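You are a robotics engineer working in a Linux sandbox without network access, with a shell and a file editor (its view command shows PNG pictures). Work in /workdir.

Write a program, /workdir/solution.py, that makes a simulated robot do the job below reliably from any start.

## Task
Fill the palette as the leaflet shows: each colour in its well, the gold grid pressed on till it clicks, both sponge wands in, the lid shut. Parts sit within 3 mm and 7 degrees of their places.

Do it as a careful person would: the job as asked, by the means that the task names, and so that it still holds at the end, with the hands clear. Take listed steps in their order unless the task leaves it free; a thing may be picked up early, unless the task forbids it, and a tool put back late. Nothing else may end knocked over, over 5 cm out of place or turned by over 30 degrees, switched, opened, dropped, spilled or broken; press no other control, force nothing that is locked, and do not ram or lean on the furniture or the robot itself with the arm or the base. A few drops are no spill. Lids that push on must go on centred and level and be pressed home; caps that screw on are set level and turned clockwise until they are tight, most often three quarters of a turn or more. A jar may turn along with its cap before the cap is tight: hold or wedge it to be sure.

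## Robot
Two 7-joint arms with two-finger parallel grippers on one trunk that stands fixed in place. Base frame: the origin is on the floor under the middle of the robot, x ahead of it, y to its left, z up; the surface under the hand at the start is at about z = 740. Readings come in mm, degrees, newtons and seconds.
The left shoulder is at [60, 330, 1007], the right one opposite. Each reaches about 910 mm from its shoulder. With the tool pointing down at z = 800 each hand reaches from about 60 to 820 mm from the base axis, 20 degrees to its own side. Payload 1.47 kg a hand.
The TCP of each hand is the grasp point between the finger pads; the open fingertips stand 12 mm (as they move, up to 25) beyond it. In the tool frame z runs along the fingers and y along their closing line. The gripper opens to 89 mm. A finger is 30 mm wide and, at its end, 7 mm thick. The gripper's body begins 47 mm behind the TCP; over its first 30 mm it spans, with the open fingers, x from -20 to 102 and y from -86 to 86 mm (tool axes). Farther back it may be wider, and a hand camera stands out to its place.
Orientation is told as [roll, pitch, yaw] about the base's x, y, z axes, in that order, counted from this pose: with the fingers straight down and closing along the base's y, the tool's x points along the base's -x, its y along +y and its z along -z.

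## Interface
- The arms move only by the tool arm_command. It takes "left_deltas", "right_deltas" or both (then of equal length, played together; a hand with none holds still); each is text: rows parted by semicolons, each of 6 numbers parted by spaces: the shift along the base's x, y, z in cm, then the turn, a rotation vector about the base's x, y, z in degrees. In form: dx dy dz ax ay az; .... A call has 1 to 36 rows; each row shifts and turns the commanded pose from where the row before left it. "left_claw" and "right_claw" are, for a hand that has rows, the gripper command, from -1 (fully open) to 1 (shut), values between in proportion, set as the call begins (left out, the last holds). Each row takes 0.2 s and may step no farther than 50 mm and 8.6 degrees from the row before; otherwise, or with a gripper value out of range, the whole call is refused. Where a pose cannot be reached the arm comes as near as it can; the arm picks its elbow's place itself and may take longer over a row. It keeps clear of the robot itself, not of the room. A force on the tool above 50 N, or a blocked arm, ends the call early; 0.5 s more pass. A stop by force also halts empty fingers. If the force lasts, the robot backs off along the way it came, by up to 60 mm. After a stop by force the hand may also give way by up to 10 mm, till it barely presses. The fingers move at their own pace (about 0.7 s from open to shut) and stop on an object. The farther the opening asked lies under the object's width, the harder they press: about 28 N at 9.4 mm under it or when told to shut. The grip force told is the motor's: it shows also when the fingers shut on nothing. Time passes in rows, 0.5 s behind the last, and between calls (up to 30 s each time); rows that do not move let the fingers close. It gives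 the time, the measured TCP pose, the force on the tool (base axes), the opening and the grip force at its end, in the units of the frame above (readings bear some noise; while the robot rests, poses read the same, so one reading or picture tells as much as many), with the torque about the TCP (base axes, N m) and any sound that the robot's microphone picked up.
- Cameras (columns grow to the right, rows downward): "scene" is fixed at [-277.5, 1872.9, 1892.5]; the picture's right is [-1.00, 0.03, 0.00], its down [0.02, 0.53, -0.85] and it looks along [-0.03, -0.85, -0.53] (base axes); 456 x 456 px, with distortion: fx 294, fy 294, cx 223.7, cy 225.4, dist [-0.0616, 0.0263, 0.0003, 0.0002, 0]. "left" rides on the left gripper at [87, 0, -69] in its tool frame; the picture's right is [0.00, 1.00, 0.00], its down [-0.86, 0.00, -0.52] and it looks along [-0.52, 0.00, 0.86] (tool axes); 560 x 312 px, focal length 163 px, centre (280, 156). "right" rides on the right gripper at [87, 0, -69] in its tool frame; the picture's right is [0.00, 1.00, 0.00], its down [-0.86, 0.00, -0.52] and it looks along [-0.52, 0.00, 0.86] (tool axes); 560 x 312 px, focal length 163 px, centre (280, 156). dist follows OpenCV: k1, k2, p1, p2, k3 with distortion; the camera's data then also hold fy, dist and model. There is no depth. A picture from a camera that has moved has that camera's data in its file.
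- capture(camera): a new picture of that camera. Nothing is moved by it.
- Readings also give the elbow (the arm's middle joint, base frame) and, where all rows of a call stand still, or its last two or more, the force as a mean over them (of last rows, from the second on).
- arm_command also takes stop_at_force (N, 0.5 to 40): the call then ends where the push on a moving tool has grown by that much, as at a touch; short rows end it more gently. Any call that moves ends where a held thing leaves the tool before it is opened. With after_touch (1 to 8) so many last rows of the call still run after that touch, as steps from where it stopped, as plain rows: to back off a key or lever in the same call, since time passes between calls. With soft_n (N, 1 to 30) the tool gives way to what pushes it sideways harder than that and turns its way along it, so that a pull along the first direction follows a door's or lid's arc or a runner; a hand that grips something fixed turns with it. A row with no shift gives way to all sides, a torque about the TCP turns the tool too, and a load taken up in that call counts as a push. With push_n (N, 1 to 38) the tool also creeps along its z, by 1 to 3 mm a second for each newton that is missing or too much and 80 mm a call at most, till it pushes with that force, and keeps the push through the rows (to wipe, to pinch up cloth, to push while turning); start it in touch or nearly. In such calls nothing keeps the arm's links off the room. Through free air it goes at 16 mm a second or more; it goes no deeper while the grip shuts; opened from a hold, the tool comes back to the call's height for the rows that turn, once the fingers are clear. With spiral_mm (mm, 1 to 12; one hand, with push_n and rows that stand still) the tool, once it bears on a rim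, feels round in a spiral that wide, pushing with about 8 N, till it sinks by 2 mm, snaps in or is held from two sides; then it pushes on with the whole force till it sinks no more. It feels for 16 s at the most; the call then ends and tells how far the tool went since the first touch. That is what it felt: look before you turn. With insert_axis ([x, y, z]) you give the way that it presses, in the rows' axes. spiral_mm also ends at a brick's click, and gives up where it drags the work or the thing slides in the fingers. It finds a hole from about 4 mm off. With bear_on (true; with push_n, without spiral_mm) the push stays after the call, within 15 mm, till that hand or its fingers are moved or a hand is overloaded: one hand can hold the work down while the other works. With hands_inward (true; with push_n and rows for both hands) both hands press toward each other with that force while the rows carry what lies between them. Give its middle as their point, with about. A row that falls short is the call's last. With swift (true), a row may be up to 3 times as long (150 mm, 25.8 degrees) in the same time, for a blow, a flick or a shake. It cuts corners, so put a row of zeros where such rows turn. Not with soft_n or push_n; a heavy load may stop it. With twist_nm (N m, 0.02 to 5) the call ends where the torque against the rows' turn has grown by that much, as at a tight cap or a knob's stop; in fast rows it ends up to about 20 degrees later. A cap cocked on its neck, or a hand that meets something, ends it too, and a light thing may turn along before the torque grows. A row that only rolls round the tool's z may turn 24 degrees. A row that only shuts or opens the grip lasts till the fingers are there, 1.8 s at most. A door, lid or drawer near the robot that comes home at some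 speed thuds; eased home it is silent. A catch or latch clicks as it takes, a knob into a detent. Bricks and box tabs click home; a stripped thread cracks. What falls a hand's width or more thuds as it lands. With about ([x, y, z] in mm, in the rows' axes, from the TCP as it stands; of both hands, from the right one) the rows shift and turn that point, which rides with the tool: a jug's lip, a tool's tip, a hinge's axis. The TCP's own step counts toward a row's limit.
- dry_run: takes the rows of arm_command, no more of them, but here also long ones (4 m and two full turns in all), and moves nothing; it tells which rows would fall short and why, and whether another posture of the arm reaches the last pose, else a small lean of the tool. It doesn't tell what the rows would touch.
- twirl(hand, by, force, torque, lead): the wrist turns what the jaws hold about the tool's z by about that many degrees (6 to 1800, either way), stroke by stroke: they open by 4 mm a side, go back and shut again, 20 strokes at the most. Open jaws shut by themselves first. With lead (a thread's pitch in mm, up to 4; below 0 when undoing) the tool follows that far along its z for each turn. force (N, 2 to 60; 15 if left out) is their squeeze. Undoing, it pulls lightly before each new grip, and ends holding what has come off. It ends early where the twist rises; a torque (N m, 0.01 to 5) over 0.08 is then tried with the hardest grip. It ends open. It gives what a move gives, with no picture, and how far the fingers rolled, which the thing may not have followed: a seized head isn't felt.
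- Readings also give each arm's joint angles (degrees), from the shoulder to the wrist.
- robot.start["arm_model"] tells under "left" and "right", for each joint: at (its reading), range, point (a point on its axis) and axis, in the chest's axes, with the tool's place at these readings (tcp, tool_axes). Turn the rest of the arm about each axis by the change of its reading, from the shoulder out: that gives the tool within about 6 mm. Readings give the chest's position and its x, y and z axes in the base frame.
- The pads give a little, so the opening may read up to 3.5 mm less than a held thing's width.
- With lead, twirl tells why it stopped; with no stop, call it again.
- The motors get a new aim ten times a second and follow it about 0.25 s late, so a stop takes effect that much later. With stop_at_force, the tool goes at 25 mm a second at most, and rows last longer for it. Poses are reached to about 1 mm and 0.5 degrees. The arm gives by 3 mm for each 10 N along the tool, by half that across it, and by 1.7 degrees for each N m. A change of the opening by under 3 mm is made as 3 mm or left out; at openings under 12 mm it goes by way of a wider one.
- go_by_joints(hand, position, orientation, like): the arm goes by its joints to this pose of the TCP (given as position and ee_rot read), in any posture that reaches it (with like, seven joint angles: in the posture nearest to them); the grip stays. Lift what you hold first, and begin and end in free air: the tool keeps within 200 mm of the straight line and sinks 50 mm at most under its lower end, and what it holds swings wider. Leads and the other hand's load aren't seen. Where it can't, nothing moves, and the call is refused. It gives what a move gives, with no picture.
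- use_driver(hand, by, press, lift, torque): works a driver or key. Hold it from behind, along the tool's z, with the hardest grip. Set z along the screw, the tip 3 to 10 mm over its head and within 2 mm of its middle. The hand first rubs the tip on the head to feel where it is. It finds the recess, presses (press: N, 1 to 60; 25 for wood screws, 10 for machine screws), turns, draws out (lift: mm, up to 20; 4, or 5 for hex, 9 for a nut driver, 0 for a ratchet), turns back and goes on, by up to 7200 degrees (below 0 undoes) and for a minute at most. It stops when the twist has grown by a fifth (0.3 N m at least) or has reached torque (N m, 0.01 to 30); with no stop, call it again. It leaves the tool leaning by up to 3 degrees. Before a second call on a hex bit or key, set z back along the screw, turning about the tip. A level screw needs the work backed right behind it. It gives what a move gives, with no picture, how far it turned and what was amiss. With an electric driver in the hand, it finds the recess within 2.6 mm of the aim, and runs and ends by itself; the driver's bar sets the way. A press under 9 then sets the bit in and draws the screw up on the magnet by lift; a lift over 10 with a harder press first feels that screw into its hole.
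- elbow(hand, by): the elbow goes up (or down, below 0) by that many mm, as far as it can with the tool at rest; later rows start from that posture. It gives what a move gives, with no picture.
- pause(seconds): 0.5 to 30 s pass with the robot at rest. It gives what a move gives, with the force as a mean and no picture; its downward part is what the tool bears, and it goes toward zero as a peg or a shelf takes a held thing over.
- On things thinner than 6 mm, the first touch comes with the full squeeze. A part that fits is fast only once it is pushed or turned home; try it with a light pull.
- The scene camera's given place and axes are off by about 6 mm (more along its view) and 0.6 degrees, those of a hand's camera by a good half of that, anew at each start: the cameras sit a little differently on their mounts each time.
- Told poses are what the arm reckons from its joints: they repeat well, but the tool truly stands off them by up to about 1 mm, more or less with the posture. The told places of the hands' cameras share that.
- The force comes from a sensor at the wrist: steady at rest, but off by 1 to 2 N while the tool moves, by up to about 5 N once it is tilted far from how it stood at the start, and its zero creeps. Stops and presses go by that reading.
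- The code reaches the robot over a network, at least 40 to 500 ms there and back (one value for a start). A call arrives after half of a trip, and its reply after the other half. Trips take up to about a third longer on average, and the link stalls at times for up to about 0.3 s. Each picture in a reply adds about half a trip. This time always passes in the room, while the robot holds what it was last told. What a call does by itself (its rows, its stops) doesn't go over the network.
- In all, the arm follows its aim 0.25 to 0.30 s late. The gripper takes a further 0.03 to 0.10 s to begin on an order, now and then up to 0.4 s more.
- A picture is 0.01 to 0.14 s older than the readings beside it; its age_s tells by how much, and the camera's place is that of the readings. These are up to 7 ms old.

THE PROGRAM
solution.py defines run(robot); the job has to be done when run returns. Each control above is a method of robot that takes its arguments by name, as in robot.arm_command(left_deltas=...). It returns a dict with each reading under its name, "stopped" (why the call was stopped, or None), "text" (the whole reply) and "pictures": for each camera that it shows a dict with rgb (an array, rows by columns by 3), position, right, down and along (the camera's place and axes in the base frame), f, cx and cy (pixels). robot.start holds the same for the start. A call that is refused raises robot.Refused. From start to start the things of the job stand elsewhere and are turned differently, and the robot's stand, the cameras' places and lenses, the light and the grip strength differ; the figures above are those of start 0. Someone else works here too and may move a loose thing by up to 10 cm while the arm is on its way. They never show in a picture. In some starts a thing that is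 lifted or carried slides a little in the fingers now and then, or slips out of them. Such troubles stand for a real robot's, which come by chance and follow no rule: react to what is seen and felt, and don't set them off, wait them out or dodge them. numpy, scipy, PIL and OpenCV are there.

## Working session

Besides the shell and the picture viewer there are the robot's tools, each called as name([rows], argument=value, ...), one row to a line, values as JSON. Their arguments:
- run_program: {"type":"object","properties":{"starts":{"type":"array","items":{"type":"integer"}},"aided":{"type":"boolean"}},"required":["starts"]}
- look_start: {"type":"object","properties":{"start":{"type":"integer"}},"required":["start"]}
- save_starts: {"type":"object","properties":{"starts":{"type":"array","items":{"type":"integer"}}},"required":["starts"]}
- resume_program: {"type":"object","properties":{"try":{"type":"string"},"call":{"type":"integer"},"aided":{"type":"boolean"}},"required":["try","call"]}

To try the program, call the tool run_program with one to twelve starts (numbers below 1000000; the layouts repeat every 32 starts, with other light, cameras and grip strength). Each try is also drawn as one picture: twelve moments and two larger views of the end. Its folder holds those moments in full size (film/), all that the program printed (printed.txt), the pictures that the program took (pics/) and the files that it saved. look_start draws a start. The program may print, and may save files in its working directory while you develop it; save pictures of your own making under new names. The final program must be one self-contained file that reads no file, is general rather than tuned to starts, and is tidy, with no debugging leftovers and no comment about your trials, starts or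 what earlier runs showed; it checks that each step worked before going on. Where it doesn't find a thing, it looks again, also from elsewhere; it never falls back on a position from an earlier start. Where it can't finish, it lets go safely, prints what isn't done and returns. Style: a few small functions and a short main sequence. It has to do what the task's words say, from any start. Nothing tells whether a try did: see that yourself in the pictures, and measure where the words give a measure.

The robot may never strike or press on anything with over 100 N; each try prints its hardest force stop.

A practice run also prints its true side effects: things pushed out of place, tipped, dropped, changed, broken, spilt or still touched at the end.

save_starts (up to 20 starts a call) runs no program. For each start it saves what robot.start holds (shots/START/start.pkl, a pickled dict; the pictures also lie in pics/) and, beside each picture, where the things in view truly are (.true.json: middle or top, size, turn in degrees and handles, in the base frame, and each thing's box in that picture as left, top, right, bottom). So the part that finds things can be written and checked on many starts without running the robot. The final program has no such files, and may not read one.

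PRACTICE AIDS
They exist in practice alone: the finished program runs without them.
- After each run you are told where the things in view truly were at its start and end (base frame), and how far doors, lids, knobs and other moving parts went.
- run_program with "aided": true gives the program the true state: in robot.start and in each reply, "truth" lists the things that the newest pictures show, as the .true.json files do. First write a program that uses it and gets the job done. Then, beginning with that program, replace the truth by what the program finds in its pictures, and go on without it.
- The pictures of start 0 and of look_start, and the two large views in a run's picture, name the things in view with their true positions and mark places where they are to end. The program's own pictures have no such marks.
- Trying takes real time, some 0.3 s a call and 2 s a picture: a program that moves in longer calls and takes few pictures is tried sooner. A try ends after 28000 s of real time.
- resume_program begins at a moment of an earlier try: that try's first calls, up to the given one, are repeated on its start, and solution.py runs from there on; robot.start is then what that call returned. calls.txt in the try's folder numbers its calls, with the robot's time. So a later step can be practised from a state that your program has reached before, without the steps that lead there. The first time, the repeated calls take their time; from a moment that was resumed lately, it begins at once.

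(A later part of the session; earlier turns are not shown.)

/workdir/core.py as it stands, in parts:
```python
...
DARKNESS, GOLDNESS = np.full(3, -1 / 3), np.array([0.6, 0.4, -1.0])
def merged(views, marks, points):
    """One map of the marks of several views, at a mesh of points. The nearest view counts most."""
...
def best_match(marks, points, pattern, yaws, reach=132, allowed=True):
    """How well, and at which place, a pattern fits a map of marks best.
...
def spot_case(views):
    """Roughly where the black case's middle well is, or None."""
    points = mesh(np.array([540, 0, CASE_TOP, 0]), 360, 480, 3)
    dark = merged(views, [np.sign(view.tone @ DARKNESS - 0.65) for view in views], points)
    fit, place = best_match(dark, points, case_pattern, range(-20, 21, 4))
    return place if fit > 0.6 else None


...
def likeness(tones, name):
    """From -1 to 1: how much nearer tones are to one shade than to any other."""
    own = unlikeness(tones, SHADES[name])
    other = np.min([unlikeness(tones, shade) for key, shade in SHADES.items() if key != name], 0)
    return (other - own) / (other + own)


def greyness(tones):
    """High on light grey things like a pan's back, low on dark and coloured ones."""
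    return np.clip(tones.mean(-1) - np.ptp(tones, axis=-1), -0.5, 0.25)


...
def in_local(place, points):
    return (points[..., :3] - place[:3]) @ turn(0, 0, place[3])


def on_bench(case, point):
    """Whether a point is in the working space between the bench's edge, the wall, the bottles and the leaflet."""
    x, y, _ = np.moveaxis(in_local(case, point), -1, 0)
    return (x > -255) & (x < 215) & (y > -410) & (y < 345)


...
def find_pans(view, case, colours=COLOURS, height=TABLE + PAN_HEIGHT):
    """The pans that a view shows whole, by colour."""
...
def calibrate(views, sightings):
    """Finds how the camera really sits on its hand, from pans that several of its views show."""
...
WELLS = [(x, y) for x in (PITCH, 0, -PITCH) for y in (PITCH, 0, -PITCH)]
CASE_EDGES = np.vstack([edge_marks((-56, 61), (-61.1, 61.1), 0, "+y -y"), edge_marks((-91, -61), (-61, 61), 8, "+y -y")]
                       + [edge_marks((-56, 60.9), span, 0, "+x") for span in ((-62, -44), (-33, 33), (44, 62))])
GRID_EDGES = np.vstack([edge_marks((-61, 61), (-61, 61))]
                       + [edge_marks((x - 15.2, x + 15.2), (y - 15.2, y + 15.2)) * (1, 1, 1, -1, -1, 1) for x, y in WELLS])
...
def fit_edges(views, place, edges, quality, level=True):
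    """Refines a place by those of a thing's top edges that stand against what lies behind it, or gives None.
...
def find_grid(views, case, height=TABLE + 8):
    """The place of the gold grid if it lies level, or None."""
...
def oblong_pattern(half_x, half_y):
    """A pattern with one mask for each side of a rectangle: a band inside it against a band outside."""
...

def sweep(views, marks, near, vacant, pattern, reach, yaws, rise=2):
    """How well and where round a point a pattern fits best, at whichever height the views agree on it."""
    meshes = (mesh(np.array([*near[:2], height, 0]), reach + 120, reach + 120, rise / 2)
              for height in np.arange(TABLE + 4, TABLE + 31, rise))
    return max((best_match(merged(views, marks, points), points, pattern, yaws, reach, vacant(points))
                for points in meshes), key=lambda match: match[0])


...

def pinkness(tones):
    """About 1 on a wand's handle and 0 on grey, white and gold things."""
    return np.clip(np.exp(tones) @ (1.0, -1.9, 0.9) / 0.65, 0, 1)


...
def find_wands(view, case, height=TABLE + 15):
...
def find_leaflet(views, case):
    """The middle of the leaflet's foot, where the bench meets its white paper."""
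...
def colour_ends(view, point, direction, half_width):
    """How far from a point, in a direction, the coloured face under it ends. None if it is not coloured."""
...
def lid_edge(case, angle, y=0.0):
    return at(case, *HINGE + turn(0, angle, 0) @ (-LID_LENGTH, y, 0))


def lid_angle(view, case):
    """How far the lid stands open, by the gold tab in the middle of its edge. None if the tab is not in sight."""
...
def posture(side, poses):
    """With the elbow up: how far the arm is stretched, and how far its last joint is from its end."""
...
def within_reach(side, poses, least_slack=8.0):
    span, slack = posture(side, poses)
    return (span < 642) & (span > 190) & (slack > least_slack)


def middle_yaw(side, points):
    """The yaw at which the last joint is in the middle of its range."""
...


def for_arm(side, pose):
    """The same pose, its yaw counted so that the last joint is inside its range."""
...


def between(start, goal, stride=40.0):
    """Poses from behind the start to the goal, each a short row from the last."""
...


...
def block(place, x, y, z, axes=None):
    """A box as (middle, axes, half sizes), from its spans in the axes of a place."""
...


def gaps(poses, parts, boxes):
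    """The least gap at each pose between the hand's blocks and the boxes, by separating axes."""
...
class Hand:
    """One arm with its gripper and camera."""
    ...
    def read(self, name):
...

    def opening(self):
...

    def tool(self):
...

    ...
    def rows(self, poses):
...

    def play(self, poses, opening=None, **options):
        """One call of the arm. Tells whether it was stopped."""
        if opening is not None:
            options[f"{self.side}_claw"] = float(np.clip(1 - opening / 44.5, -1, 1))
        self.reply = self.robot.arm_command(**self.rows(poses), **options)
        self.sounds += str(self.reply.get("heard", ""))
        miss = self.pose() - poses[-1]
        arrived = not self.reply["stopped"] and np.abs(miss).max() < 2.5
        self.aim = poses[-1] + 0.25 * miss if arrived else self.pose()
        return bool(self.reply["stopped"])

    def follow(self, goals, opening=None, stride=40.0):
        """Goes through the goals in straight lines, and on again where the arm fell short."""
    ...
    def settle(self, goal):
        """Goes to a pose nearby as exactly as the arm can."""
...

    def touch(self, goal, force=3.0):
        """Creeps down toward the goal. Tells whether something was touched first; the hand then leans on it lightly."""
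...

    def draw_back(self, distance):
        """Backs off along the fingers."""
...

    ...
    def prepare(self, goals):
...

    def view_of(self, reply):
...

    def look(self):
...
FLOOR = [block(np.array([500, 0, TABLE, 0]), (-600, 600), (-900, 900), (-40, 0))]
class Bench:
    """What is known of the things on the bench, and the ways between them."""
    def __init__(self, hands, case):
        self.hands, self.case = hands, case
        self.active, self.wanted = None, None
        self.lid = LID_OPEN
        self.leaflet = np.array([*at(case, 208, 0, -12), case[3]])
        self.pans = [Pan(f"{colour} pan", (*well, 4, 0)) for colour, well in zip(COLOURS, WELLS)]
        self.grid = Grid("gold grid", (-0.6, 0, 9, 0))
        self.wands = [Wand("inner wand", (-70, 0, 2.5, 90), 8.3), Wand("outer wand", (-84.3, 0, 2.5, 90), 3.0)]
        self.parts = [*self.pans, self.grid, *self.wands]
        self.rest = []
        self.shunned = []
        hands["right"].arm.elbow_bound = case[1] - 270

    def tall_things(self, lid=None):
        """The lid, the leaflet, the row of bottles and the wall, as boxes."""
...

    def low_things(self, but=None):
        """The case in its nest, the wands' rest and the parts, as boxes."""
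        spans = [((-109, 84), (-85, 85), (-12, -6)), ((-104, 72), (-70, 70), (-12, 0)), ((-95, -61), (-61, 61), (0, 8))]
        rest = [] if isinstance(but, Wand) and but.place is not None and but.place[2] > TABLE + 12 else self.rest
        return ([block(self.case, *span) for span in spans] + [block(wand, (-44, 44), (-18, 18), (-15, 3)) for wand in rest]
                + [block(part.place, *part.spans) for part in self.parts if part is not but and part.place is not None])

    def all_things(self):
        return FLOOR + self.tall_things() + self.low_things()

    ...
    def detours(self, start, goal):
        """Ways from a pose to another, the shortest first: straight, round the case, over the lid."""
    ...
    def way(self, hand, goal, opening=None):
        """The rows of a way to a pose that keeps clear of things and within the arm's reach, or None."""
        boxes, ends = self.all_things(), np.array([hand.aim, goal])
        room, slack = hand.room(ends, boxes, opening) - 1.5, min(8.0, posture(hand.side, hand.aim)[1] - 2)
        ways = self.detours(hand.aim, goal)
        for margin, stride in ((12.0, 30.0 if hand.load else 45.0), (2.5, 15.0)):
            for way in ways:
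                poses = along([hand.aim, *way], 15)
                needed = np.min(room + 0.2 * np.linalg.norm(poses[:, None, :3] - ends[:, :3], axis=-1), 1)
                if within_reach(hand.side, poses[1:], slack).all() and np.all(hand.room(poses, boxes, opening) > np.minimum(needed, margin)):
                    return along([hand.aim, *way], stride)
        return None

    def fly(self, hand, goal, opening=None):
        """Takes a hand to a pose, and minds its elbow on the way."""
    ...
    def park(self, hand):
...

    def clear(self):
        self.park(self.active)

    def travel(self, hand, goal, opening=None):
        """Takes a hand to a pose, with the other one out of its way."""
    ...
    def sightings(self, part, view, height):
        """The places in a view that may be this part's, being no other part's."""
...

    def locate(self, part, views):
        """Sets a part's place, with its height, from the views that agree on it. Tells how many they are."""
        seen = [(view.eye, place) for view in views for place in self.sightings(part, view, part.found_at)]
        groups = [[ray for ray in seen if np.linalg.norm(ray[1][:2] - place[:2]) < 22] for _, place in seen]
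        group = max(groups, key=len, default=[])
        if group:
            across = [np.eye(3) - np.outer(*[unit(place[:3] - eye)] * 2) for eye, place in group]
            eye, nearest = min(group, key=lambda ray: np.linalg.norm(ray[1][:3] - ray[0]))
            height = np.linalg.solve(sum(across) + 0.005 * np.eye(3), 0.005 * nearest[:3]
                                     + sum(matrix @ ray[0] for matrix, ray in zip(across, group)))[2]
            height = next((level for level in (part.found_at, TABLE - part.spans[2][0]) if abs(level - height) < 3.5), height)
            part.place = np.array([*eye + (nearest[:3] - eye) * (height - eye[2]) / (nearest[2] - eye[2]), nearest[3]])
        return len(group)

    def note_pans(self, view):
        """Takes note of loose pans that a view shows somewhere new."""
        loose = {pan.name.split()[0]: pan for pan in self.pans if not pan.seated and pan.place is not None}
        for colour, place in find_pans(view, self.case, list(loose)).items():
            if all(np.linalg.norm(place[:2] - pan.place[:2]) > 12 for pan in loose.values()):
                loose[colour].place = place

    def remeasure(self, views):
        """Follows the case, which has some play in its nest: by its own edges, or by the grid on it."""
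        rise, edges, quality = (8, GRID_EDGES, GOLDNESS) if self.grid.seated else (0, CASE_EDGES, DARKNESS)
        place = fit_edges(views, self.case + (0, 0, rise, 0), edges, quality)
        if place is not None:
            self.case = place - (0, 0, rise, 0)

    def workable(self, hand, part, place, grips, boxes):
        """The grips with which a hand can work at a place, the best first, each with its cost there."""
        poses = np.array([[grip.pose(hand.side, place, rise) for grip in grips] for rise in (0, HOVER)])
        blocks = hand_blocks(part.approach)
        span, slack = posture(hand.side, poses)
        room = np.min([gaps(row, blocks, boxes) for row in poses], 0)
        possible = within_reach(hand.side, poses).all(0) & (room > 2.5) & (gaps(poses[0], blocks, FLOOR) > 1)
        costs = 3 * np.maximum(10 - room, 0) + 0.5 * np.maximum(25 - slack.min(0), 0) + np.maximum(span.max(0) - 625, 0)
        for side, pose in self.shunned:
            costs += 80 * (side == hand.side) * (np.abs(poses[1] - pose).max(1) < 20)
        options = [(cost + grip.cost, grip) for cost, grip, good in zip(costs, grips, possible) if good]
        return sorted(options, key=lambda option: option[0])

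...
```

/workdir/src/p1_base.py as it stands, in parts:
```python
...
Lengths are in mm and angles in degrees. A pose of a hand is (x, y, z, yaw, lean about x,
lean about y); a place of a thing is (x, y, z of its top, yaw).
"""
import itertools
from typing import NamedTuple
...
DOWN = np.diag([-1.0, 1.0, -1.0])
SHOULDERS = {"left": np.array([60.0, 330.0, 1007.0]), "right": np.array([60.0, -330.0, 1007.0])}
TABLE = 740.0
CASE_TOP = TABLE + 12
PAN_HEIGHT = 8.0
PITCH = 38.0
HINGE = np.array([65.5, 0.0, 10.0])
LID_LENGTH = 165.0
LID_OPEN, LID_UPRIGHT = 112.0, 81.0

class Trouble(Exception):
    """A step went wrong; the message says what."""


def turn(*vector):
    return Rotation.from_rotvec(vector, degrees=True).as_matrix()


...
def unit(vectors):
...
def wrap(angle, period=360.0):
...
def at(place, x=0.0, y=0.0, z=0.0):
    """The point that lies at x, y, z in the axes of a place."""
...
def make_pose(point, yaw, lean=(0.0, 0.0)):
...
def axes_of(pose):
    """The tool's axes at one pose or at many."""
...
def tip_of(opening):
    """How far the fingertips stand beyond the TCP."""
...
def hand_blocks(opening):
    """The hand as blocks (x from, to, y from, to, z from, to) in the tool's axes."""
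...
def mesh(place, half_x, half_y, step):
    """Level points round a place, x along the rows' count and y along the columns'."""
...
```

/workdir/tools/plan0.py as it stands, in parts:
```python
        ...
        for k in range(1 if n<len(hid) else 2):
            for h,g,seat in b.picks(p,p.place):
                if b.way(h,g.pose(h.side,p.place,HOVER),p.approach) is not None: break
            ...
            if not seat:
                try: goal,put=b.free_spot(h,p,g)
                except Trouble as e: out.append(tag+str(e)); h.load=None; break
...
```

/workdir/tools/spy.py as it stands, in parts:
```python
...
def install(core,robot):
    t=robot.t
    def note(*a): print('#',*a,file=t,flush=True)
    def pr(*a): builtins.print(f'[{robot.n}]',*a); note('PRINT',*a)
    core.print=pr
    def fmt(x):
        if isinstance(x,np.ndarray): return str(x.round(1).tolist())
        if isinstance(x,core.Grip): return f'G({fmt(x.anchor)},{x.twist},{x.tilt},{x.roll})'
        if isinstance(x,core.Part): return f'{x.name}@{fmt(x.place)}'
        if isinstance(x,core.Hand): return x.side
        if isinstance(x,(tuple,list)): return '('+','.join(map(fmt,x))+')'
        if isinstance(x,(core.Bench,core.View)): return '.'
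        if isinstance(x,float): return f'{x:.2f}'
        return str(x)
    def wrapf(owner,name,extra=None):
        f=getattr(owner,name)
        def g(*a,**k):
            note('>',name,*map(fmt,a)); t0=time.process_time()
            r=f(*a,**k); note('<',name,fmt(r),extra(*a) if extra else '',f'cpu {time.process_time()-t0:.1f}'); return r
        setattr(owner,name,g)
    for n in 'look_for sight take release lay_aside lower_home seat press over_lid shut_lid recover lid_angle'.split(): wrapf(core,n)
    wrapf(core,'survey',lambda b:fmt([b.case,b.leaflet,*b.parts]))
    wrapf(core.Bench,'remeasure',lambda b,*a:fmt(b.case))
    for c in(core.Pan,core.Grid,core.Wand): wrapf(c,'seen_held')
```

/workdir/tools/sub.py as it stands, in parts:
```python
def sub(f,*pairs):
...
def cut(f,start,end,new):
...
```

```bash
cd /workdir && cat > src/p4_parts.py <<'E'
HOVER, CLEARANCE = 34.0, 15.0
FLAT, ASKEW, FACE_DOWN, UPRIGHT = "flat", "askew", "face down", "upright"


class Grip(NamedTuple):
    """A way to hold a part: where it sits in the tool's axes, the tool's yaw against the part's,
    the tool's lean about its closing line (tilt) and across it (roll), and how awkward all this is."""
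    anchor: np.ndarray
    twist: float
    tilt: float = 0.0
    roll: float = 0.0
    cost: float = 0.0

    def pose(self, side, place, rise=0.0):
        """The hand's pose at the part's place, or drawn back from there till it is so much higher."""
        upright = turn(0, 0, place[3] + self.twist)
        lean = upright @ (self.roll, self.tilt, 0) + np.r_[place[4:], 0, 0, 0][:3]
        pose = make_pose(place, place[3] + self.twist, lean)
        pose[:3] += upright @ (rise * np.tan(np.radians(self.tilt)), 0, rise) - axes_of(pose) @ self.anchor
        return for_arm(side, pose)


def at_fingertips(width, depth, tilt=0.0, aside=4.0):
    """Where a point sits in the tool's axes when the fingertips' lowest edge is at a depth under it."""
    return np.array([-15 * np.sign(tilt), 0, tip_of(width)]) + turn(0, -tilt, 0) @ (aside * np.sign(tilt), 0, -depth)


class Part:
    """A loose part. Its place is None while it is held or lost.

    Its home is given in the case's axes, and so is the lowest level to which the fingertips may bring it there.
    """
    centred_axes = [1]

    def __init__(self, name, home, lowest=-2.0):
        self.name, self.home, self.lowest = name, home, lowest
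        self.place, self.lie, self.seated = None, FLAT, False
        self.lost_at, self.searches = None, 0

    def lose(self, near):
        self.place, self.seated, self.lost_at, self.searches = None, False, near[:3], 0

    def found(self, place, lie=FLAT):
        """Takes note of a place whose height was measured. Tells whether there is one."""
        if place is not None:
            bench_height = TABLE - self.spans[2][0]
            level = place[2] < bench_height + 2.5 and np.linalg.norm(place[4:]) < 2
            self.place = np.array([*place[:2], bench_height, place[3]]) if level else place
            self.lie = ASKEW if lie == FLAT and not level else lie
        return place is not None

    def goal(self, case):
        return np.array([*at(case, *self.home[:3]), case[3] + self.home[3]])

    def is_near(self, place, other, distance, angle):
        return np.linalg.norm(place[:2] - other[:2]) < distance and abs(wrap(place[3] - other[3], self.symmetry)) < angle

    def at_home(self, case):
        goal = self.goal(case)
        return self.is_near(self.place, goal, self.leeway, 7) and abs(self.place[2] - goal[2]) < 4.5

    def fills(self, opening):
        """Whether fingers that were told to squeeze have the part between them."""
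        return (self.squeeze + self.width) / 2 < opening < self.width + 2.5

    def load(self, grip):
        """The held part as a block in the tool's axes, once these are turned by the yaw given with it."""
        corners = np.array(list(itertools.product(*self.spans))) @ turn(0, grip.tilt, 0) @ DOWN
        corners += turn(0, 0, self.twists[0]) @ grip.anchor
        return self.twists[0], np.stack([corners.min(0), corners.max(0)], 1).reshape(1, 6)

    def seen_held(self, view, anchor):
        """Where a view shows the held part in the tool's axes. None if it has slid far."""
        return anchor


class Pan(Part):
    symmetry, twists, seat_twists = 90, (0, 90, 180, 270), (0,)
    squeeze, width, release = 20.0, 28.0, 32.0
    found_at, seat_play, leeway = TABLE + PAN_HEIGHT, 3.0, 4.0
    STEEP = 60

    def __init__(self, colour, well):
        super().__init__(f"{colour} pan", (*well, 4, 0))
        self.colour = colour

    @property
    def spans(self):
        return (-14, 14), (-14, 14), (-28 if self.lie == UPRIGHT else -PAN_HEIGHT, 0)

    @property
    def approach(self):
        return 38.0 if self.lie == ASKEW else 44.0

    def grips(self):
        if self.lie == UPRIGHT:
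            return [Grip(at_fingertips(self.width, 12.0), twist, cost=twist / 6) for twist in (0, 180)]
        steep = [Grip(at_fingertips(self.width, 6.8, self.STEEP, 5.0), twist, self.STEEP) for twist in self.twists]
        plain = [Grip(at_fingertips(self.width, 6.0 if tilt else 5.8, tilt), twist + skew, tilt, 0, abs(tilt) + 2 * abs(skew))
                 for tilt in (0, 15, -15, 25, -25, 35, -35, 45) for skew in (0, 12, -12) for twist in self.twists]
        return plain + steep * (self.lie == FACE_DOWN)

    def seen_in(self, view, case, height):
        return list(find_pans(view, case, [self.colour], height).values())

    def seen_held(self, view, anchor):
        shift = colour_ends(view, view.tcp + view.tool @ (anchor + (13, 0, 0)), view.tool[:, 0], 8)
        return None if shift is None or abs(shift) > 2.8 else anchor + (shift - np.clip(shift / 2, -0.6, 0.6), 0, 0)

    def search(self, views, near, allowed):
        marks = [likeness(view.tone, self.colour) for view in views]
        return self.found(sweep(views, marks, near, allowed, oblong_pattern(13.5, 13.5), 23, range(0, 90, 6), 0.25))

    def search_upset(self, views, near, allowed):
        coloured, grey = [likeness(view.tone, self.colour) for view in views], [greyness(view.tone) for view in views]
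        return (self.found(find_upright(views, coloured, near, allowed), UPRIGHT)
                or self.found(sweep(views, grey, near, allowed, oblong_pattern(14, 14), 23, range(0, 90, 6), 0.06), FACE_DOWN))


class Grid(Part):
    """Held by a crossing of its bars, with a finger in each of two openings that meet there."""
    spans, symmetry, twists, seat_twists = ((-61, 61), (-61, 61), (-8, 0)), 90, (45, 135, 225, 315), (45, 135, 225, 315)
    approach, squeeze, width, release = 46.7, 32.0, 40.7, 46.7
    found_at, seat_play, leeway = TABLE + 8, 2.0, 4.5
    centred_axes = [0, 1]

    def grips(self):
        return [Grip(at_fingertips(self.width, 5.3) + (0, side, 0), twist) for side in (-26.9, 26.9) for twist in self.twists]

    def seen_in(self, view, case, height):
        place = find_grid([view], case, height)
        return [] if place is None else [place]

    def search(self, views, near, allowed):
        marks = [likeness(view.tone, "gold") for view in views]
        place = sweep(views, marks, near, allowed, grid_pattern, 110, range(0, 90, 3), 0.2, 4)
        return place is not None and self.found(fit_edges(views, place, GRID_EDGES, GOLDNESS, level=False))


class Wand(Part):
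    spans, symmetry, twists, seat_twists = ((-44, 44), (-4, 4), (-5, 4)), 180, (0, 180), (0, 180)
    squeeze, width, release = 0.0, 5.8, 10.0
    found_at, seat_play, leeway = TABLE + 15, 12.0, 3.5

    @property
    def approach(self):
        return 16.0 if self.lie == ASKEW else 28.0

    def grips(self):
        leans = [(0, roll) for roll in (0, 12, -12, 24, -24, 34, -34)] + [(tilt, 0) for tilt in (20, -20, 35, -35)]
        return [Grip(at_fingertips(self.width, depth + 3 * bool(tilt), tilt), twist, tilt, roll, abs(tilt) + abs(roll) + cost)
                for tilt, roll in leans for depth, cost in ((3.8, 0), (2.2, 8)) for twist in self.twists]

    def seen_in(self, view, case, height):
        return find_wands(view, case, height)

    def seen_held(self, view, anchor):
        shift = colour_ends(view, view.tcp + view.tool @ (anchor + (27.4, 0, -2.5)), view.tool[:, 0], 1.5)
        return None if shift is None or abs(shift) > 6 else anchor + (shift - np.clip(shift / 2, -0.8, 0.8), 0, 0)

    def search(self, views, near, allowed):
        marks = [likeness(view.tone, "handle") for view in views]
        return self.found(sweep(views, marks, near, allowed, oblong_pattern(27.4, 3), 33, range(0, 180, 4), 0.2))
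E
python - <<'E'
import sys; sys.path[:0]=['tools']
from sub import *
cut('p2_find.py','def sweep','def pinkness','''def sweep(views, marks, near, allowed, pattern, reach, yaws, least, rise=2):
    """The place round a point where a pattern fits best, at whichever height the views agree on it, or None."""
    meshes = (mesh(np.array([*near[:2], height, 0]), reach + 120, reach + 120, rise / 2)
              for height in np.arange(TABLE + 4, TABLE + 31, rise))
    fit, place = max((best_match(merged(views, marks, points), points, pattern, yaws, reach, allowed(points))
                      for points in meshes), key=lambda match: match[0])
    return place if fit > least else None


def find_upright(views, marks, near, allowed):
    """The place of a pan that stands or leans on its edge, with x the way that its colour faces, or None."""
    points = mesh(np.array([*near[:2], TABLE + 16, 0]), 120, 120, 1)
    shown = [cv2.blur(np.float32(merged([view], [own], points) > 0.3), (15, 15)) for view, own in zip(views, marks)]
    total = sum(shown) * allowed(points)
    best = np.unravel_index(total.argmax(), total.shape)
    facing = sum(area[best] * unit(view.eye - points[best]) for view, area in zip(views, shown))
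    return np.array([*points[best][:2], TABLE + 28, np.degrees(np.arctan2(facing[1], facing[0]))]) if total.max() > 0.6 else None


''')
sub('p1_base.py','''class Trouble(Exception):
    """A step went wrong; the message says what."""
''','''class Trouble(Exception):
    """A step went wrong and may be tried anew; the message says what."""


class Stuck(Exception):
    """The job can't be finished; the message says why."""
''','a place of a thing is (x, y, z of its top, yaw).','a place of a thing is (x, y, z of its top, yaw), and its lean if it has one.')
sub('p3_move.py','''        self.reply = self.robot.arm_command(**self.rows(poses), **options)
''','''        try:
            self.reply = self.robot.arm_command(**self.rows(poses), **options)
        except self.robot.Refused as refusal:
            raise Trouble(f"a move of the {self.side} hand was refused: {refusal}") from refusal
''')
# ---------- p5
sub('p5_bench.py','Pan(f"{colour} pan", (*well, 4, 0))','Pan(colour, well)',
'''    def all_things(self):''','''    def heard(self, sound):
        return any(sound in hand.sounds for hand in self.hands.values())

    def all_things(self):''',
'''        ways = self.detours(hand.aim, goal)
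''','''        ways = self.detours(hand.aim, goal) if room[1] > -5 else []
''',
'loose = {pan.name.split()[0]: pan for pan in self.pans if not pan.seated and pan.place is not None}','loose = {pan.colour: pan for pan in self.pans if not pan.seated and pan.place is not None and pan.lie == FLAT}',
'''    def clear(self):
        self.park(self.active)

''','')
cut('p5_bench.py','    def locate(','    def note_pans','''    def locate(self, part, views):
        """Takes a part to lie flat where the most views show it so. Tells whether any does."""
        seen = [(view.eye, place) for view in views for place in self.sightings(part, view, part.found_at)]
        groups = [[ray for ray in seen if np.linalg.norm(ray[1][:2] - place[:2]) < 22] for _, place in seen]
        if groups:
            part.place, part.lie = min(max(groups, key=len), key=lambda ray: np.linalg.norm(ray[1][:3] - ray[0]))[1], FLAT
        return bool(groups)

    def stops_round(self, point):
        """Poses from which the working hand's camera sees a point from four sides."""
        hand, stops = self.active, []
        for yaw in middle_yaw(hand.side, point) + np.array([-135, -45, 45, 135]):
            poses = np.array([make_pose(at(np.array([*point[:2], TABLE + height, yaw]), ahead), yaw)
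                              for height in (100, 150, 200, 250) for ahead in (0, -60, 60)])
            good = within_reach(hand.side, poses) & (hand.room(poses, self.all_things(), OPEN) > 12)
            stops += [(hand.side, pose) for pose in poses[good][:1]]
        return stops

    def vacant(self, lookalikes, points):
        """Which points are on the bench and off some parts, or off its openings if one is the grid."""
        places = [at(part.place, *spot) for part in lookalikes if part.place is not None
                  for spot in (WELLS if part is self.grid else [(0, 0)])]
        return np.all([on_bench(self.case, points)]
                      + [np.linalg.norm(points[..., :2] - place[:2], axis=-1) > 9 for place in places], 0)

''')
cut('p5_bench.py','    def workable(',None,'''    def workable(self, hand, part, place, grips, tall, low):
        """The grips with which a hand can work at a place, the best first, each with its cost there.

        The hand has to keep off tall things. Its fingers may meet low ones as they creep down, at a high cost.
        """
        poses = np.array([[grip.pose(hand.side, place, rise) for grip in grips] for rise in (0, CLEARANCE, HOVER)])
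        blocks = hand_blocks(part.approach)
        span, slack = posture(hand.side, poses)
        clear = np.min([gaps(row, blocks, boxes) for row, boxes in zip(poses, (tall, tall + low, tall + low))], 0)
        room = np.minimum(clear, gaps(poses[0], blocks, tall + low))
        possible = within_reach(hand.side, poses).all(0) & (clear > 2.5) & (gaps(poses[0], blocks, FLOOR) > 1)
        crossing = poses[0, :, 1] * (-1 if hand.side == "left" else 1)
        costs = (np.interp(room, (-20, 2.4, 2.5, 10), (600, 160, 22, 0)) + 0.5 * np.maximum(25 - slack.min(0), 0)
                 + np.maximum(span.max(0) - 625, 0) + 0.4 * np.maximum(crossing - 150, 0))
        for side, pose in self.shunned:
            costs += 80 * (side == hand.side) * (np.abs(poses[2] - pose).max(1) < 20)
        options = [(cost + grip.cost, grip) for cost, grip, good in zip(costs, grips, possible) if good]
        return sorted(options, key=lambda option: option[0])

    def sequels(self, hand, part, place, grip):
        """How a part taken with a grip can be set down where it is wanted, as (cost, grip, place).

        That is in its home; or, for a pan that lies face down, on its edge on the same spot.
        """
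        if part.lie == FACE_DOWN:
            grips = [grip._replace(tilt=grip.tilt - 90)] * (grip.tilt == Pan.STEEP)
            goal, low = np.array([*place[:2], TABLE + 14, place[3]]), self.low_things(part)
        else:
            grips = [Grip(grip.anchor, twist) for twist in part.seat_twists if not grip.tilt]
            goal, low = part.goal(self.case), []
        options = self.workable(hand, part, goal, grips, self.tall_things(LID_OPEN), low) if grips else []
        yaw = grip.pose(hand.side, place)[3]
        return [(cost + abs(put.pose(hand.side, goal)[3] - yaw) / 12, put, goal) for cost, put in options if cost < 160]

    def hidden(self, part):
        """Whether a part lies so close behind the open lid that no good grip gets at it."""
        x, y, _ = in_local(self.case, part.place)
        if x < HINGE[0] or abs(y) > 110:
            return False
        things = self.tall_things(LID_OPEN), self.low_things(part)
        return not any(cost < 32 for hand in self.hands.values()
                       for cost, _ in self.workable(hand, part, part.place, part.grips(), *things))

    def picks(self, part, place):
        """Ways to take a part from a place, the best first, as (hand, grip, sequel's grip, sequel's place)."""
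        options, things = [], (self.tall_things(), self.low_things(part))
        for hand in self.hands.values():
            for cost, grip in self.workable(hand, part, place, part.grips(), *things):
                more, *sequel = min(self.sequels(hand, part, place, grip), key=lambda way: way[0], default=(90, None, None))
                options.append((cost + more + 12 * (hand is not self.active), hand, grip, *sequel))
        return [option[1:] for option in sorted(options, key=lambda option: option[0])]

    def free_spot(self, hand, part, grip):
        """A clear place on the bench where a hand can lay a part and a plain grip take it again, and the grip there."""
        reach = part.spans[0][1] * 1.42 + (30 if part.lie in (FACE_DOWN, UPRIGHT) else 12)
        spots = [np.array([*at(self.case, x, y)[:2], TABLE - part.spans[2][0], self.case[3]])
                 for x in np.arange(reach - 245, 41, 24) for y in range(-288, 289, 24)]
        tall, low = self.tall_things(), self.low_things(part) + self.rest_boxes()
        room = gaps([make_pose(spot, spot[3]) for spot in spots], np.array([[-reach, reach, -reach, reach, -50, 0]]), tall + low)
        middle = (hand.aim[:3] + at(self.case, -200)) / 2
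        grips = [Grip(grip.anchor, twist, grip.tilt) for twist in part.twists]
        for spot in sorted(itertools.compress(spots, room > 0), key=lambda spot: np.linalg.norm(spot[:3] - middle)):
            options = self.workable(hand, part, spot + (0, 0, 4, 0), grips, tall + low, [])
            if options and any(put and not pick.cost for _, pick, put, _ in self.picks(part, spot)[:3]):
                for _, put in sorted(options, key=lambda pair: pair[0] + abs(pair[1].pose(hand.side, spot)[3] - hand.aim[3]) / 12):
                    if self.way(hand, put.pose(hand.side, spot, HOVER)) is not None:
                        return put, spot
        raise Trouble(f"no free spot for the {part.name}")
''')
cut('p5_bench.py','    def low_things(','    def heard','''    def rest_boxes(self):
        return [block(wand, (-44, 44), (-18, 18), (-15, 3)) for wand in self.rest]

    def low_things(self, but=None):
        """The case in its nest, the wands' rest and the parts, as boxes."""
        spans = [((-109, 84), (-85, 85), (-12, -6)), ((-104, 72), (-70, 70), (-12, 0)), ((-95, -61), (-61, 61), (0, 8))]
        on_rest = isinstance(but, Wand) and but.place is not None and but.place[2] > TABLE + 12
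        return ([block(self.case, *span) for span in spans] + ([] if on_rest else self.rest_boxes())
                + [block(part.place, *part.spans) for part in self.parts if part is not but and part.place is not None])

''')
sub('p1_base.py','PITCH = 38.0\n','PITCH = 38.0\nOPEN = 89.0\n')
E
cat > src/p6_steps.py <<'E'
OVER_CASE = ("right", (25, 0, 90, 0))
STOPS = ([("left", stop) for stop in ((-110, 190, 200, 20), (20, 170, 220, 180), (-90, 180, 150, 100), (-20, 170, 120, 10))]
         + [("right", stop) for stop in ((-90, -20, 210, -260), (40, -100, 220, -180), (-110, -60, 170, -100),
                                         (-20, -190, 200, -20), (-130, 0, 110, -10, (0, 15)), (0, 0, 90, 0))])


def find_case(robot, hands):
    views = [hand.view_of(robot.start) for hand in hands.values()]
    right = hands["right"]
    for change in ((0, 70, 0, -30, 0, 0), (80, 0, 0, 30, 0, 0), (-120, 0, 0, 20, 0, 0), (0, 0, -40, -50, 0, 0)):
        case = spot_case(views)
        if case is not None:
            return case
        right.follow([right.aim + change])
        views.append(right.look())
    raise Stuck("the palette is not to be found")


def tour(bench, stops):
    """The views from those stops (a side, and a pose or its terms in the case's axes) that the hands can get to."""
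    views = []
    for side, stop in stops:
        try:
            bench.travel(bench.hands[side], bench.pose(*stop) if isinstance(stop, tuple) else stop, OPEN)
            views.append(bench.hands[side].look())
        except Trouble as trouble:
            print(trouble)
    return views


def survey(bench):
    """Looks the bench over from all sides, calibrates the cameras and finds the things."""
    views = []
    for side, hand in bench.hands.items():
        own = tour(bench, [stop for stop in STOPS if stop[0] == side])
        hand.mount = calibrate(own, [find_pans(view, bench.case) for view in own])
        views += own
    case = spot_case(views)
    case = None if case is None else fit_edges(views[-6:], case, CASE_EDGES, DARKNESS)
    if case is None:
        raise Trouble("the palette can't be measured")
    bench.case, bench.leaflet = case, find_leaflet(views, case)
    for part in bench.parts:
        bench.locate(part, views)
    bench.rest = [wand.place for wand in bench.wands if wand.place is not None]
    return True


def look_for(bench, part):
    """Looks for a part from all round where it was lost, then from all over the bench, each time a little elsewhere."""
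    near = bench.case if part.lost_at is None else part.lost_at
    near = at(np.array([*near[:3], 100 * part.searches]), 90 * (part.searches > 0))
    part.searches += 1
    views = tour(bench, bench.stops_round(near))
    if views and part.search(views, near, partial(bench.vacant, bench.wands if part in bench.wands else [])):
        return
    if bench.locate(part, tour(bench, STOPS)):
        return
    pale = partial(bench.vacant, [bench.grid, bench.pans[0]])
    if not (views and part in bench.pans and part.search_upset(views, near, pale)):
        raise Trouble(f"the {part.name} is not to be found")


def sight(bench, hand, part, distance, angle):
    """Where the hand's camera shows a part, if that is within a distance and an angle of its place. Else None."""
    view = hand.look()
    bench.note_pans(view)
    for seen in bench.sightings(part, view, part.place[2]):
        if part.is_near(seen, part.place, distance, angle):
            return np.array([*seen[:3], part.place[3] + wrap(seen[3] - part.place[3], part.symmetry)])
    return None


def reach_down(hand, part, grip, place):
    """Lowers the open fingers round a part. Where it lies on the bench, they feel that and take their depth from it."""
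    low = grip.pose(hand.side, place)
    spare = gaps(low, hand_blocks(part.approach), FLOOR)[0]
    low[2] -= 2 * (part.lie == ASKEW)
    grounded = spare < 4 and part.lie != ASKEW
    hand.follow([grip.pose(hand.side, place, CLEARANCE)], stride=12.0)
    if hand.touch(low - (0, 0, grounded * (spare + 5), 0, 0, 0), 4.0):
        above = hand.pose()[2] - low[2]
        if above > (3 if part.lie == FLAT else 7):
            raise Trouble(f"the fingers can't get down to the {part.name}")
        low[2] += above + (spare if grounded and above < 3 - spare else 0.7)
    hand.settle(low)


def take(bench, part):
    """Picks a part up. Gives the hand, and the grip and the place to go on with (None if it has to be laid aside)."""
    for hand, grip, put, goal in bench.picks(part, part.place):
        hover = grip.pose(hand.side, part.place, HOVER)
        if bench.way(hand, hover, part.approach) is not None:
            break
    else:
        raise Trouble(f"there is no way to grip the {part.name}")
    bench.shunned.append((hand.side, hover))
    bench.travel(hand, hover, part.approach)
    place = sight(bench, hand, part, 7.0, 10.0) if part.lie == FLAT else part.place
    if place is None:
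        raise Trouble(f"the {part.name} is not where it was")
    reach_down(hand, part, grip, place)
    if not part.fills(hand.grip(part.squeeze)):
        raise Trouble(f"the fingers missed the {part.name}")
    anchor = (place[:3] - hand.read("position")) @ hand.tool()
    anchor[part.centred_axes] = grip.anchor[part.centred_axes]
    hand.load, part.place = (part, grip._replace(anchor=anchor)), None
    hand.follow([grip.pose(hand.side, place, HOVER)], stride=12.0)
    bench.shunned.pop()
    return hand, put and put._replace(anchor=anchor), goal


def release(hand, grip, place):
    """Lets the held part go at a place and draws the hand back."""
    part, hand.load = hand.load[0], None
    part.place, part.lie = place, FLAT if part.lie == ASKEW else part.lie
    hand.grip(part.release)
    hand.follow([hand.aim + grip.pose(hand.side, place, HOVER) - grip.pose(hand.side, place)], stride=12.0)


def set_down(bench, hand, grip, spot):
    bench.fly(hand, grip.pose(hand.side, spot, HOVER))
    hand.touch(grip.pose(hand.side, spot, -5.0))
    release(hand, grip, spot)


def tip_over(bench, hand, pan):
    """Pushes the pan that the hand has just stood on its edge over onto its back."""
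    middle = np.array([*pan.place[:2], TABLE + 20 + tip_of(0), hand.aim[3]])
    start, end = (make_pose(at(middle, x), middle[3]) for x in (38, 4))
    bench.fly(hand, start + (0, 0, HOVER, 0, 0, 0), 0.0)
    if not hand.touch(for_arm(hand.side, start)):
        hand.play(between(hand.aim, hand.aim + end - start, 2.0), stop_at_force=4.0)
    hand.draw_back(HOVER)
    pan.lose(pan.place)


def lay_aside(bench, hand):
    """Lays the held part on a clear spot of the bench, from where it can be taken anew."""
    part = hand.load[0]
    set_down(bench, hand, *bench.free_spot(hand, *hand.load))
    if part.lie == UPRIGHT:
        tip_over(bench, hand, part)


def lower_home(bench, hand, part, grip):
    """Lowers the held part into its home, and feels round for that if the part bears on something first."""
    goal = part.goal(bench.case)
    hand.settle(grip.pose(hand.side, goal, CLEARANCE))
    low = grip.pose(hand.side, goal)
    hand.touch(make_pose([*low[:2], bench.case[2] + part.lowest + tip_of(part.width)], low[3]))
    for feels_left in (3, 2, 1, 0):
        if hand.pose()[2] < low[2] + part.seat_play:
            return
        if feels_left:
            hand.play([hand.aim] * 3, push_n=6.0, spiral_mm=4.0)
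    raise Trouble(f"the {part.name} does not go in")


def seat(bench, hand, grip):
    """Carries the held part to its home, lets it go there and checks how it sits."""
    part = hand.load[0]
    bench.fly(hand, grip.pose(hand.side, part.goal(bench.case), HOVER))
    hand.follow([grip.pose(hand.side, part.goal(bench.case), CLEARANCE)], stride=12.0)
    view = hand.look()
    anchor = part.seen_held(view, grip.anchor)
    if anchor is None or not part.fills(hand.opening()):
        raise Trouble(f"the {part.name} has moved in the fingers")
    if part in bench.pans:
        bench.remeasure([view])
    grip = grip._replace(anchor=anchor)
    lower_home(bench, hand, part, grip)
    release(hand, grip, part.goal(bench.case))
    hand.grip(part.approach)
    if sight(bench, hand, part, part.leeway, 5.0) is None:
        raise Trouble(f"the {part.name} does not sit right")
    part.seated = True


def press(bench, x, y, height, force):
    """Presses shut fingertips on what should stand so high over the case's top. Gives how much higher it does."""
    hand = bench.hands["right"]
    low = bench.pose(x, y, CASE_TOP - TABLE + height + tip_of(0), 0)
    bench.travel(hand, low + (0, 0, HOVER, 0, 0, 0), 0.0)
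    hand.follow([low + (0, 0, 10, 0, 0, 0)], stride=12.0)
    hand.touch(low - (0, 0, 4, 0, 0, 0))
    hand.play([hand.aim] * 16, push_n=force)
    excess = hand.pose()[2] - low[2]
    hand.draw_back(HOVER)
    return excess


def lid_pose(bench, angle, behind, depth):
    """The right hand's pose with the lid's edge so deep between its fingers, and its middle so far behind the edge."""
    lean = turn(0, 0, bench.case[3]) @ (0, -20, 0)
    offset = turn(*lean) @ turn(0, 0, bench.case[3]) @ (behind, 0, tip_of(24) - depth)
    return for_arm("right", make_pose(lid_edge(bench.case, angle) + offset, bench.case[3] - 90, lean))


def astride(bench, angle, push=0, depth=12.0):
    """The pose astride the standing lid: clear of it (push 0), drawing it on (-1) or pushing it back (1)."""
    slant = 12 * np.tan(np.radians(max(angle - 70, 0)))
    return lid_pose(bench, angle, {0: -slant / 2, -1: -10, 1: 10 - slant}[push], depth)


def over_lid(bench):
    """Takes the right hand over the lid's edge and measures how far the lid stands open."""
    hand = bench.hands["right"]
    for _ in range(2):
        bench.travel(hand, astride(bench, bench.lid, 0, -30.0), 24.0)
        angle = lid_angle(hand.look(), bench.case)
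        if angle is not None and abs(angle - bench.lid) < 3:
            return hand
        bench.lid = angle or LID_OPEN + LID_UPRIGHT - bench.lid
    raise Trouble("the lid is not where it should be")


def swing_lid(bench, angle):
    """Sets the open lid upright, to get at what lies behind it, or leans it back again."""
    if abs(bench.lid - angle) < 5:
        return
    hand, push = over_lid(bench), np.sign(angle - bench.lid)
    end = min(angle, LID_OPEN - 1)
    poses = [astride(bench, bench.lid), *(astride(bench, step, push) for step in np.linspace(bench.lid, end, 5)),
             astride(bench, end), astride(bench, end, 0, -30.0)]
    hand.prepare(poses)
    bench.lid = end
    hand.follow(poses, stride=6.0)
    over_lid(bench)


def shut_lid(bench):
    """Draws the lid on till it tips, eases it down on the front finger and lets it click shut."""
    hand = bench.hands["right"]
    if bench.lid and not bench.heard("click"):
        over_lid(bench)
        drawing = [astride(bench, bench.lid), *(astride(bench, step, -1) for step in np.linspace(bench.lid, 75, 5)),
                   lid_pose(bench, 65, 10, 12), lid_pose(bench, 55, 10, 12)]
        easing = [lid_pose(bench, angle, 21, depth + 1.4)
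                  for angle, depth in ((55, 12), (45, 12), (35, 12), (25, 11), (15, 9), (10, 7), (5, 5), (2, 3), (0, 0))]
        hand.prepare(drawing + easing)
        hand.follow(drawing, stride=8.0)
        bench.lid = 0.0
        hand.follow(easing, 45.0, 5.0)
        hand.follow([easing[-1] - (8, 0, 0, 0, 0, 0)], stride=2.0)
        hand.follow([hand.aim + (0, 0, 50, 0, 0, 0)])
    bench.lid = 0.0
    if not bench.heard("click"):
        press(bench, -80, 0, 11.5, 12.0)
    return bench.heard("click")


def find_again(bench, part):
    """Finds a lost part. One that is in its home stays there; a pan has to feel so too."""
    look_for(bench, part)
    if part.lie == ASKEW and part.at_home(bench.case) and (part not in bench.pans or press(bench, *part.home[:3], 5.0) < 2):
        part.place, part.lie, part.seated = part.goal(bench.case), FLAT, True


def move(bench, part):
    """Takes a part to its home if it can go there in one grip, else to where that is easier."""
    hidden = bench.hidden(part)
    swing_lid(bench, LID_UPRIGHT if hidden else LID_OPEN)
    bench.wanted, lie = part, part.lie
    hand, grip, goal = take(bench, part)
    if hidden or grip is None or lie in (ASKEW, UPRIGHT):
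        lay_aside(bench, hand)
    elif lie == FACE_DOWN:
        set_down(bench, hand, grip, goal)
        tip_over(bench, hand, part)
    else:
        seat(bench, hand, grip)
    bench.wanted = None


def advance(bench, part):
    """Does the next thing that brings a part nearer to its home. Tells whether it is there.

    Whatever part has fallen, or lies close behind the lid, is seen to first.
    """
    loose = [other for other in bench.parts if not other.seated]
    lost = [other for other in loose if other.place is None and (other is part or other.lost_at is not None)]
    if lost:
        find_again(bench, lost[0])
    elif not part.seated:
        known = [other for other in loose if other.place is not None]
        move(bench, [*(other for other in known if other.lie != FLAT), *filter(bench.hidden, known), part][0])
    return part.seated


def check_pans(bench):
    """Measures the case anew, and takes any pan for lost that is not seen in its well."""
    for view in tour(bench, [OVER_CASE]):
        bench.remeasure([view])
        for pan in bench.pans:
            goal = pan.goal(bench.case)
            if not any(pan.is_near(place, goal, pan.leeway, 7) for place in pan.seen_in(view, bench.case, goal[2])):
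                pan.lose(goal)


def fit_grid(bench):
    """Lays the grid over the pans and presses on its middle bars till it clicks. If it doesn't, takes it off again."""
    if not bench.grid.seated:
        check_pans(bench)
    for part in (*bench.pans, bench.grid):
        persist(bench, advance, part)
    for x, force in ((-19, 30.0), (19, 34.0), (-19, 38.0)):
        if not bench.heard("snap"):
            press(bench, x, 0, 9.0, force)
    if bench.heard("snap"):
        bench.remeasure(tour(bench, [OVER_CASE]))
        return True
    bench.grid.lose(bench.case)
    look_for(bench, bench.grid)
    move(bench, bench.grid)
    return False


def recover(bench):
    """After a trouble, gets the hand clear and empty. A part that it does not hold has to be looked for."""
    hand, part = bench.active, bench.wanted
    if hand is None:
        return
    if part is not None and not (hand.load and part.fills(hand.grip(part.squeeze))):
        part.lose(hand.aim if part.place is None else part.place)
        hand.load, bench.wanted = None, None
        hand.grip(max(hand.opening() + 4, part.release))
    hand.draw_back(np.clip(HOVER - hand.room(hand.aim, bench.all_things())[0], 1, HOVER))
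    if hand.load:
        lay_aside(bench, hand)
    bench.wanted = None


def persist(bench, step, *arguments, tries=24):
    """Repeats a step till it tells that it is done. After a trouble it recovers first."""
    troubled = False
    for _ in range(tries):
        try:
            if troubled:
                recover(bench)
            troubled = False
            if step(bench, *arguments):
                return
        except Trouble as trouble:
            print(trouble)
            troubled = True
    raise Stuck("a step failed again and again")


def withdraw(bench):
    """Takes the working hand away. What it still holds is let down where it is."""
    hand = bench.active
    if hand.load:
        hand.touch(make_pose([*hand.aim[:2], TABLE], hand.aim[3], hand.aim[4:]))
        hand.grip(hand.load[0].release)
        hand.load = None
        hand.draw_back(HOVER)
    bench.park(hand)
    return True


def run(robot):
    hands, bench = {side: Hand(robot, side) for side in SHOULDERS}, None
    try:
        bench = Bench(hands, find_case(robot, hands))
        persist(bench, survey, tries=2)
        for pan in bench.pans:
            persist(bench, advance, pan)
        persist(bench, fit_grid, tries=4)
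        for wand in bench.wands:
            persist(bench, advance, wand)
        persist(bench, shut_lid, tries=5)
    except (Stuck, Trouble) as reason:
        left = [f"the {part.name} is not in" for part in bench.parts if not part.seated] if bench else ["no part is in"]
        print(f"Not done, as {reason}:", ", ".join([*left, "the lid is not shut."]))
    if bench and bench.active:
        with suppress(Stuck):
            persist(bench, withdraw, tries=3)
E
sed -i 's/^import itertools$/import itertools\nfrom contextlib import suppress\nfrom functools import partial/' src/p1_base.py
python - <<'E'
s=open('/workdir/tools/spy.py').read()
s=s.replace("'look_for sight take release lay_aside lower_home seat press over_lid shut_lid recover lid_angle'","'sight take release lay_aside lower_home seat press over_lid shut_lid recover lid_angle tip_over set_down check_pans'")
s=s.replace("    wrapf(core,'survey'","    wrapf(core,'look_for',lambda b,p:fmt(p)+' '+p.lie)\n    wrapf(core,'survey'").replace("(core.Pan,core.Grid,core.Wand)","(core.Pan,core.Wand)")
open('/workdir/tools/spy.py','w').write(s)
s=open('/workdir/tools/plan0.py').read()
s=s.replace("for h,g,seat in b.picks","for h,g,seat,_ in b.picks").replace("goal,put=b.free_spot","put,goal=b.free_spot")
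open('/workdir/tools/plan0.py','w').write(s)
E
python tools/dv.py; python -m pyflakes core.py 2>/dev/null; (timeout 550 python tools/plan0.py $(seq 0 2 30) > /tmp/pa2.txt &  timeout 550 python tools/plan0.py $(seq 1 2 31) > /tmp/pb2.txt; wait); diff <(sort -n /tmp/pa.txt /tmp/pb.txt | sed 's/ [0-9]*$//') <(sort -n /tmp/pa2.txt /tmp/pb2.txt| sed 's/ [0-9]*$//')
```

```text
1c1
< 0 *R[pur [142 -40] t15 r0 s0 g8 relay]RRRRRL[bro [ 72 114] t25 r0 s0 g25 relay]RRRRLRR
---
> 0 *R[pur [142 -40] t15 r0 s0 g8 relay]RRRRRL[bro [ 72 114] t25 r0 s0 g25 relay]RRLLLRR
7c7
< 6 *R[ora [132 -41] t0 r0 s0 g14 relay]RRRRRRRRRRRR
---
> 6 *R[ora [132 -41] t0 r0 s0 g14 relay]RRRRRRRRRLRR
9c9
< 8 *R[bro [140  -7] t0 r0 s0 g11 relay]RRRRRRRRR[pur [-176  312] t45 r0 s0 g3 relay]RRRR
---
> 8 *R[bro [140  -7] t0 r0 s0 g11 relay]RRRRRRRRL[pur [-176  312] t45 r0 s0 g3 relay]LLRR
12c12
< 11 *R[ora [132   1] t0 r0 s0 g15 relay]RRRRRLLLL[pur [-110  309] t0 r0 s-12 g11]LRR
---
> 11 *R[ora [132   1] t0 r0 s0 g15 relay]RRRRRLRRL[pur [-110  309] t0 r0 s-12 g11]LRR
14,17c14,17
< 13 *R[blu [140  -4] t0 r0 s0 g5 relay]RRRRRRRRRLRR
< 14 RRRR[pin [-90 312] t35 r0 s12 g3 relay]RRRRRR[pur [ -2 311] t35 r0 s0 g3 relay]RRRR
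< 15 *R[cre [186  -1] t0 r0 s0 g15 relay]RLLLLLLRR
< 16 *R[red [140 -15] t0 r0 s0 g8 relay]RRRRRRRRRRRR
---
> 13 *R[blu [140  -4] t0 r0 s0 g5 relay]RRRRRRRRLLRR
> 14 RRRL[pin [-90 312] t-35 r0 s12 g3 relay]LRRRRL[pur [ -2 311] t35 r0 s0 g3 relay]LLRR
> 15 *R[cre [186  -1] t0 r0 s0 g15 relay]RLLLRRRRR
> 16 *R[red [140 -15] t0 r0 s0 g9 relay]RRRRRRRRRRRR
22,23c22,23
< 21 *R[ora [176 -50] t0 r0 s0 g7 relay]*R[pur [122 -13] t0 r0 s0 g7 relay]RRRRRL[bro [144 116] t0 r0 s-12 g7]LRRLRR
< 22 RRRRRRRRLLR[inn [ 106 -115] t0 r12 s0 g9]R
---
> 21 *R[ora [176 -50] t0 r0 s0 g7 relay]*R[pur [122 -13] t0 r0 s0 g7 relay]RRRRRL[bro [144 116] t0 r0 s-12 g7]RRRLRR
> 22 RRRRRLLLLLR[inn [ 106 -115] t0 r12 s0 g9]R
25c25
< 24 *L[cre [152  86] t0 r0 s0 g19 relay]LLR[ora [128 -87] t-25 r0 s0 g13 relay]RRRRRLL[pur [-96 309] t45 r0 s0 g3 relay]LLL[inn [ -86 -202] t0 r12 s0 g111]R
---
> 24 *L[cre [152  86] t0 r0 s0 g19 relay]LLR[ora [128 -87] t-25 r0 s0 g13 relay]RRRRRLL[pur [-96 309] t45 r0 s0 g3 relay]LLRR
27c27
< 26 *R[red [158 -18] t-35 r0 s12 g8 relay]RRRRRRLLLLRR[out [ 140 -216] t0 r12 s0 g45]
---
> 26 NONE red pan [158. -18.]RRRRNONE red pan [158. -18.]RLLLLRR[out [ 140 -216] t0 r12 s0 g45]
29,32c29,32
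< 28 RRRRRR[bro [-72 312] t25 r0 s0 g3 relay]RRLRRRR
< 29 *R[bro [140 -30] t0 r0 s0 g8 relay]*L[gre [196 104] t25 r0 s0 g11 relay]LR[yel [ 114 -119] t-15 r0 s0 g16 relay]RRRRRRRRLRR
< 30 *R[blu [124 -22] t0 r0 s0 g12 relay]RRR[ora [ 182 -135] t0 r0 s12 g12]RRRRRR[pur [-88 289] t0 r0 s-12 g8]LRR
< 31 R[cre [-180  312] t45 r0 s-12 g6 relay]RRRLRRRRRLRR
---
> 28 RRRRRL[bro [-72 312] t0 r0 s-12 g4 relay]RRLRRRR
> 29 *R[bro [140 -30] t0 r0 s0 g25 relay]*L[gre [196 104] t25 r0 s0 g11 relay]LR[yel [ 114 -119] t-15 r0 s0 g16 relay]RRRRRRRRLRR
> 30 *R[blu [124 -22] t0 r0 s0 g12 relay]RRR[ora [ 182 -135] t0 r0 s12 g12]RRRRRL[pur [-88 289] t0 r0 s-12 g8]LRR
> 31 L[cre [-180  312] t45 r0 s-12 g6 relay]RRRLRRRLLLRR
```

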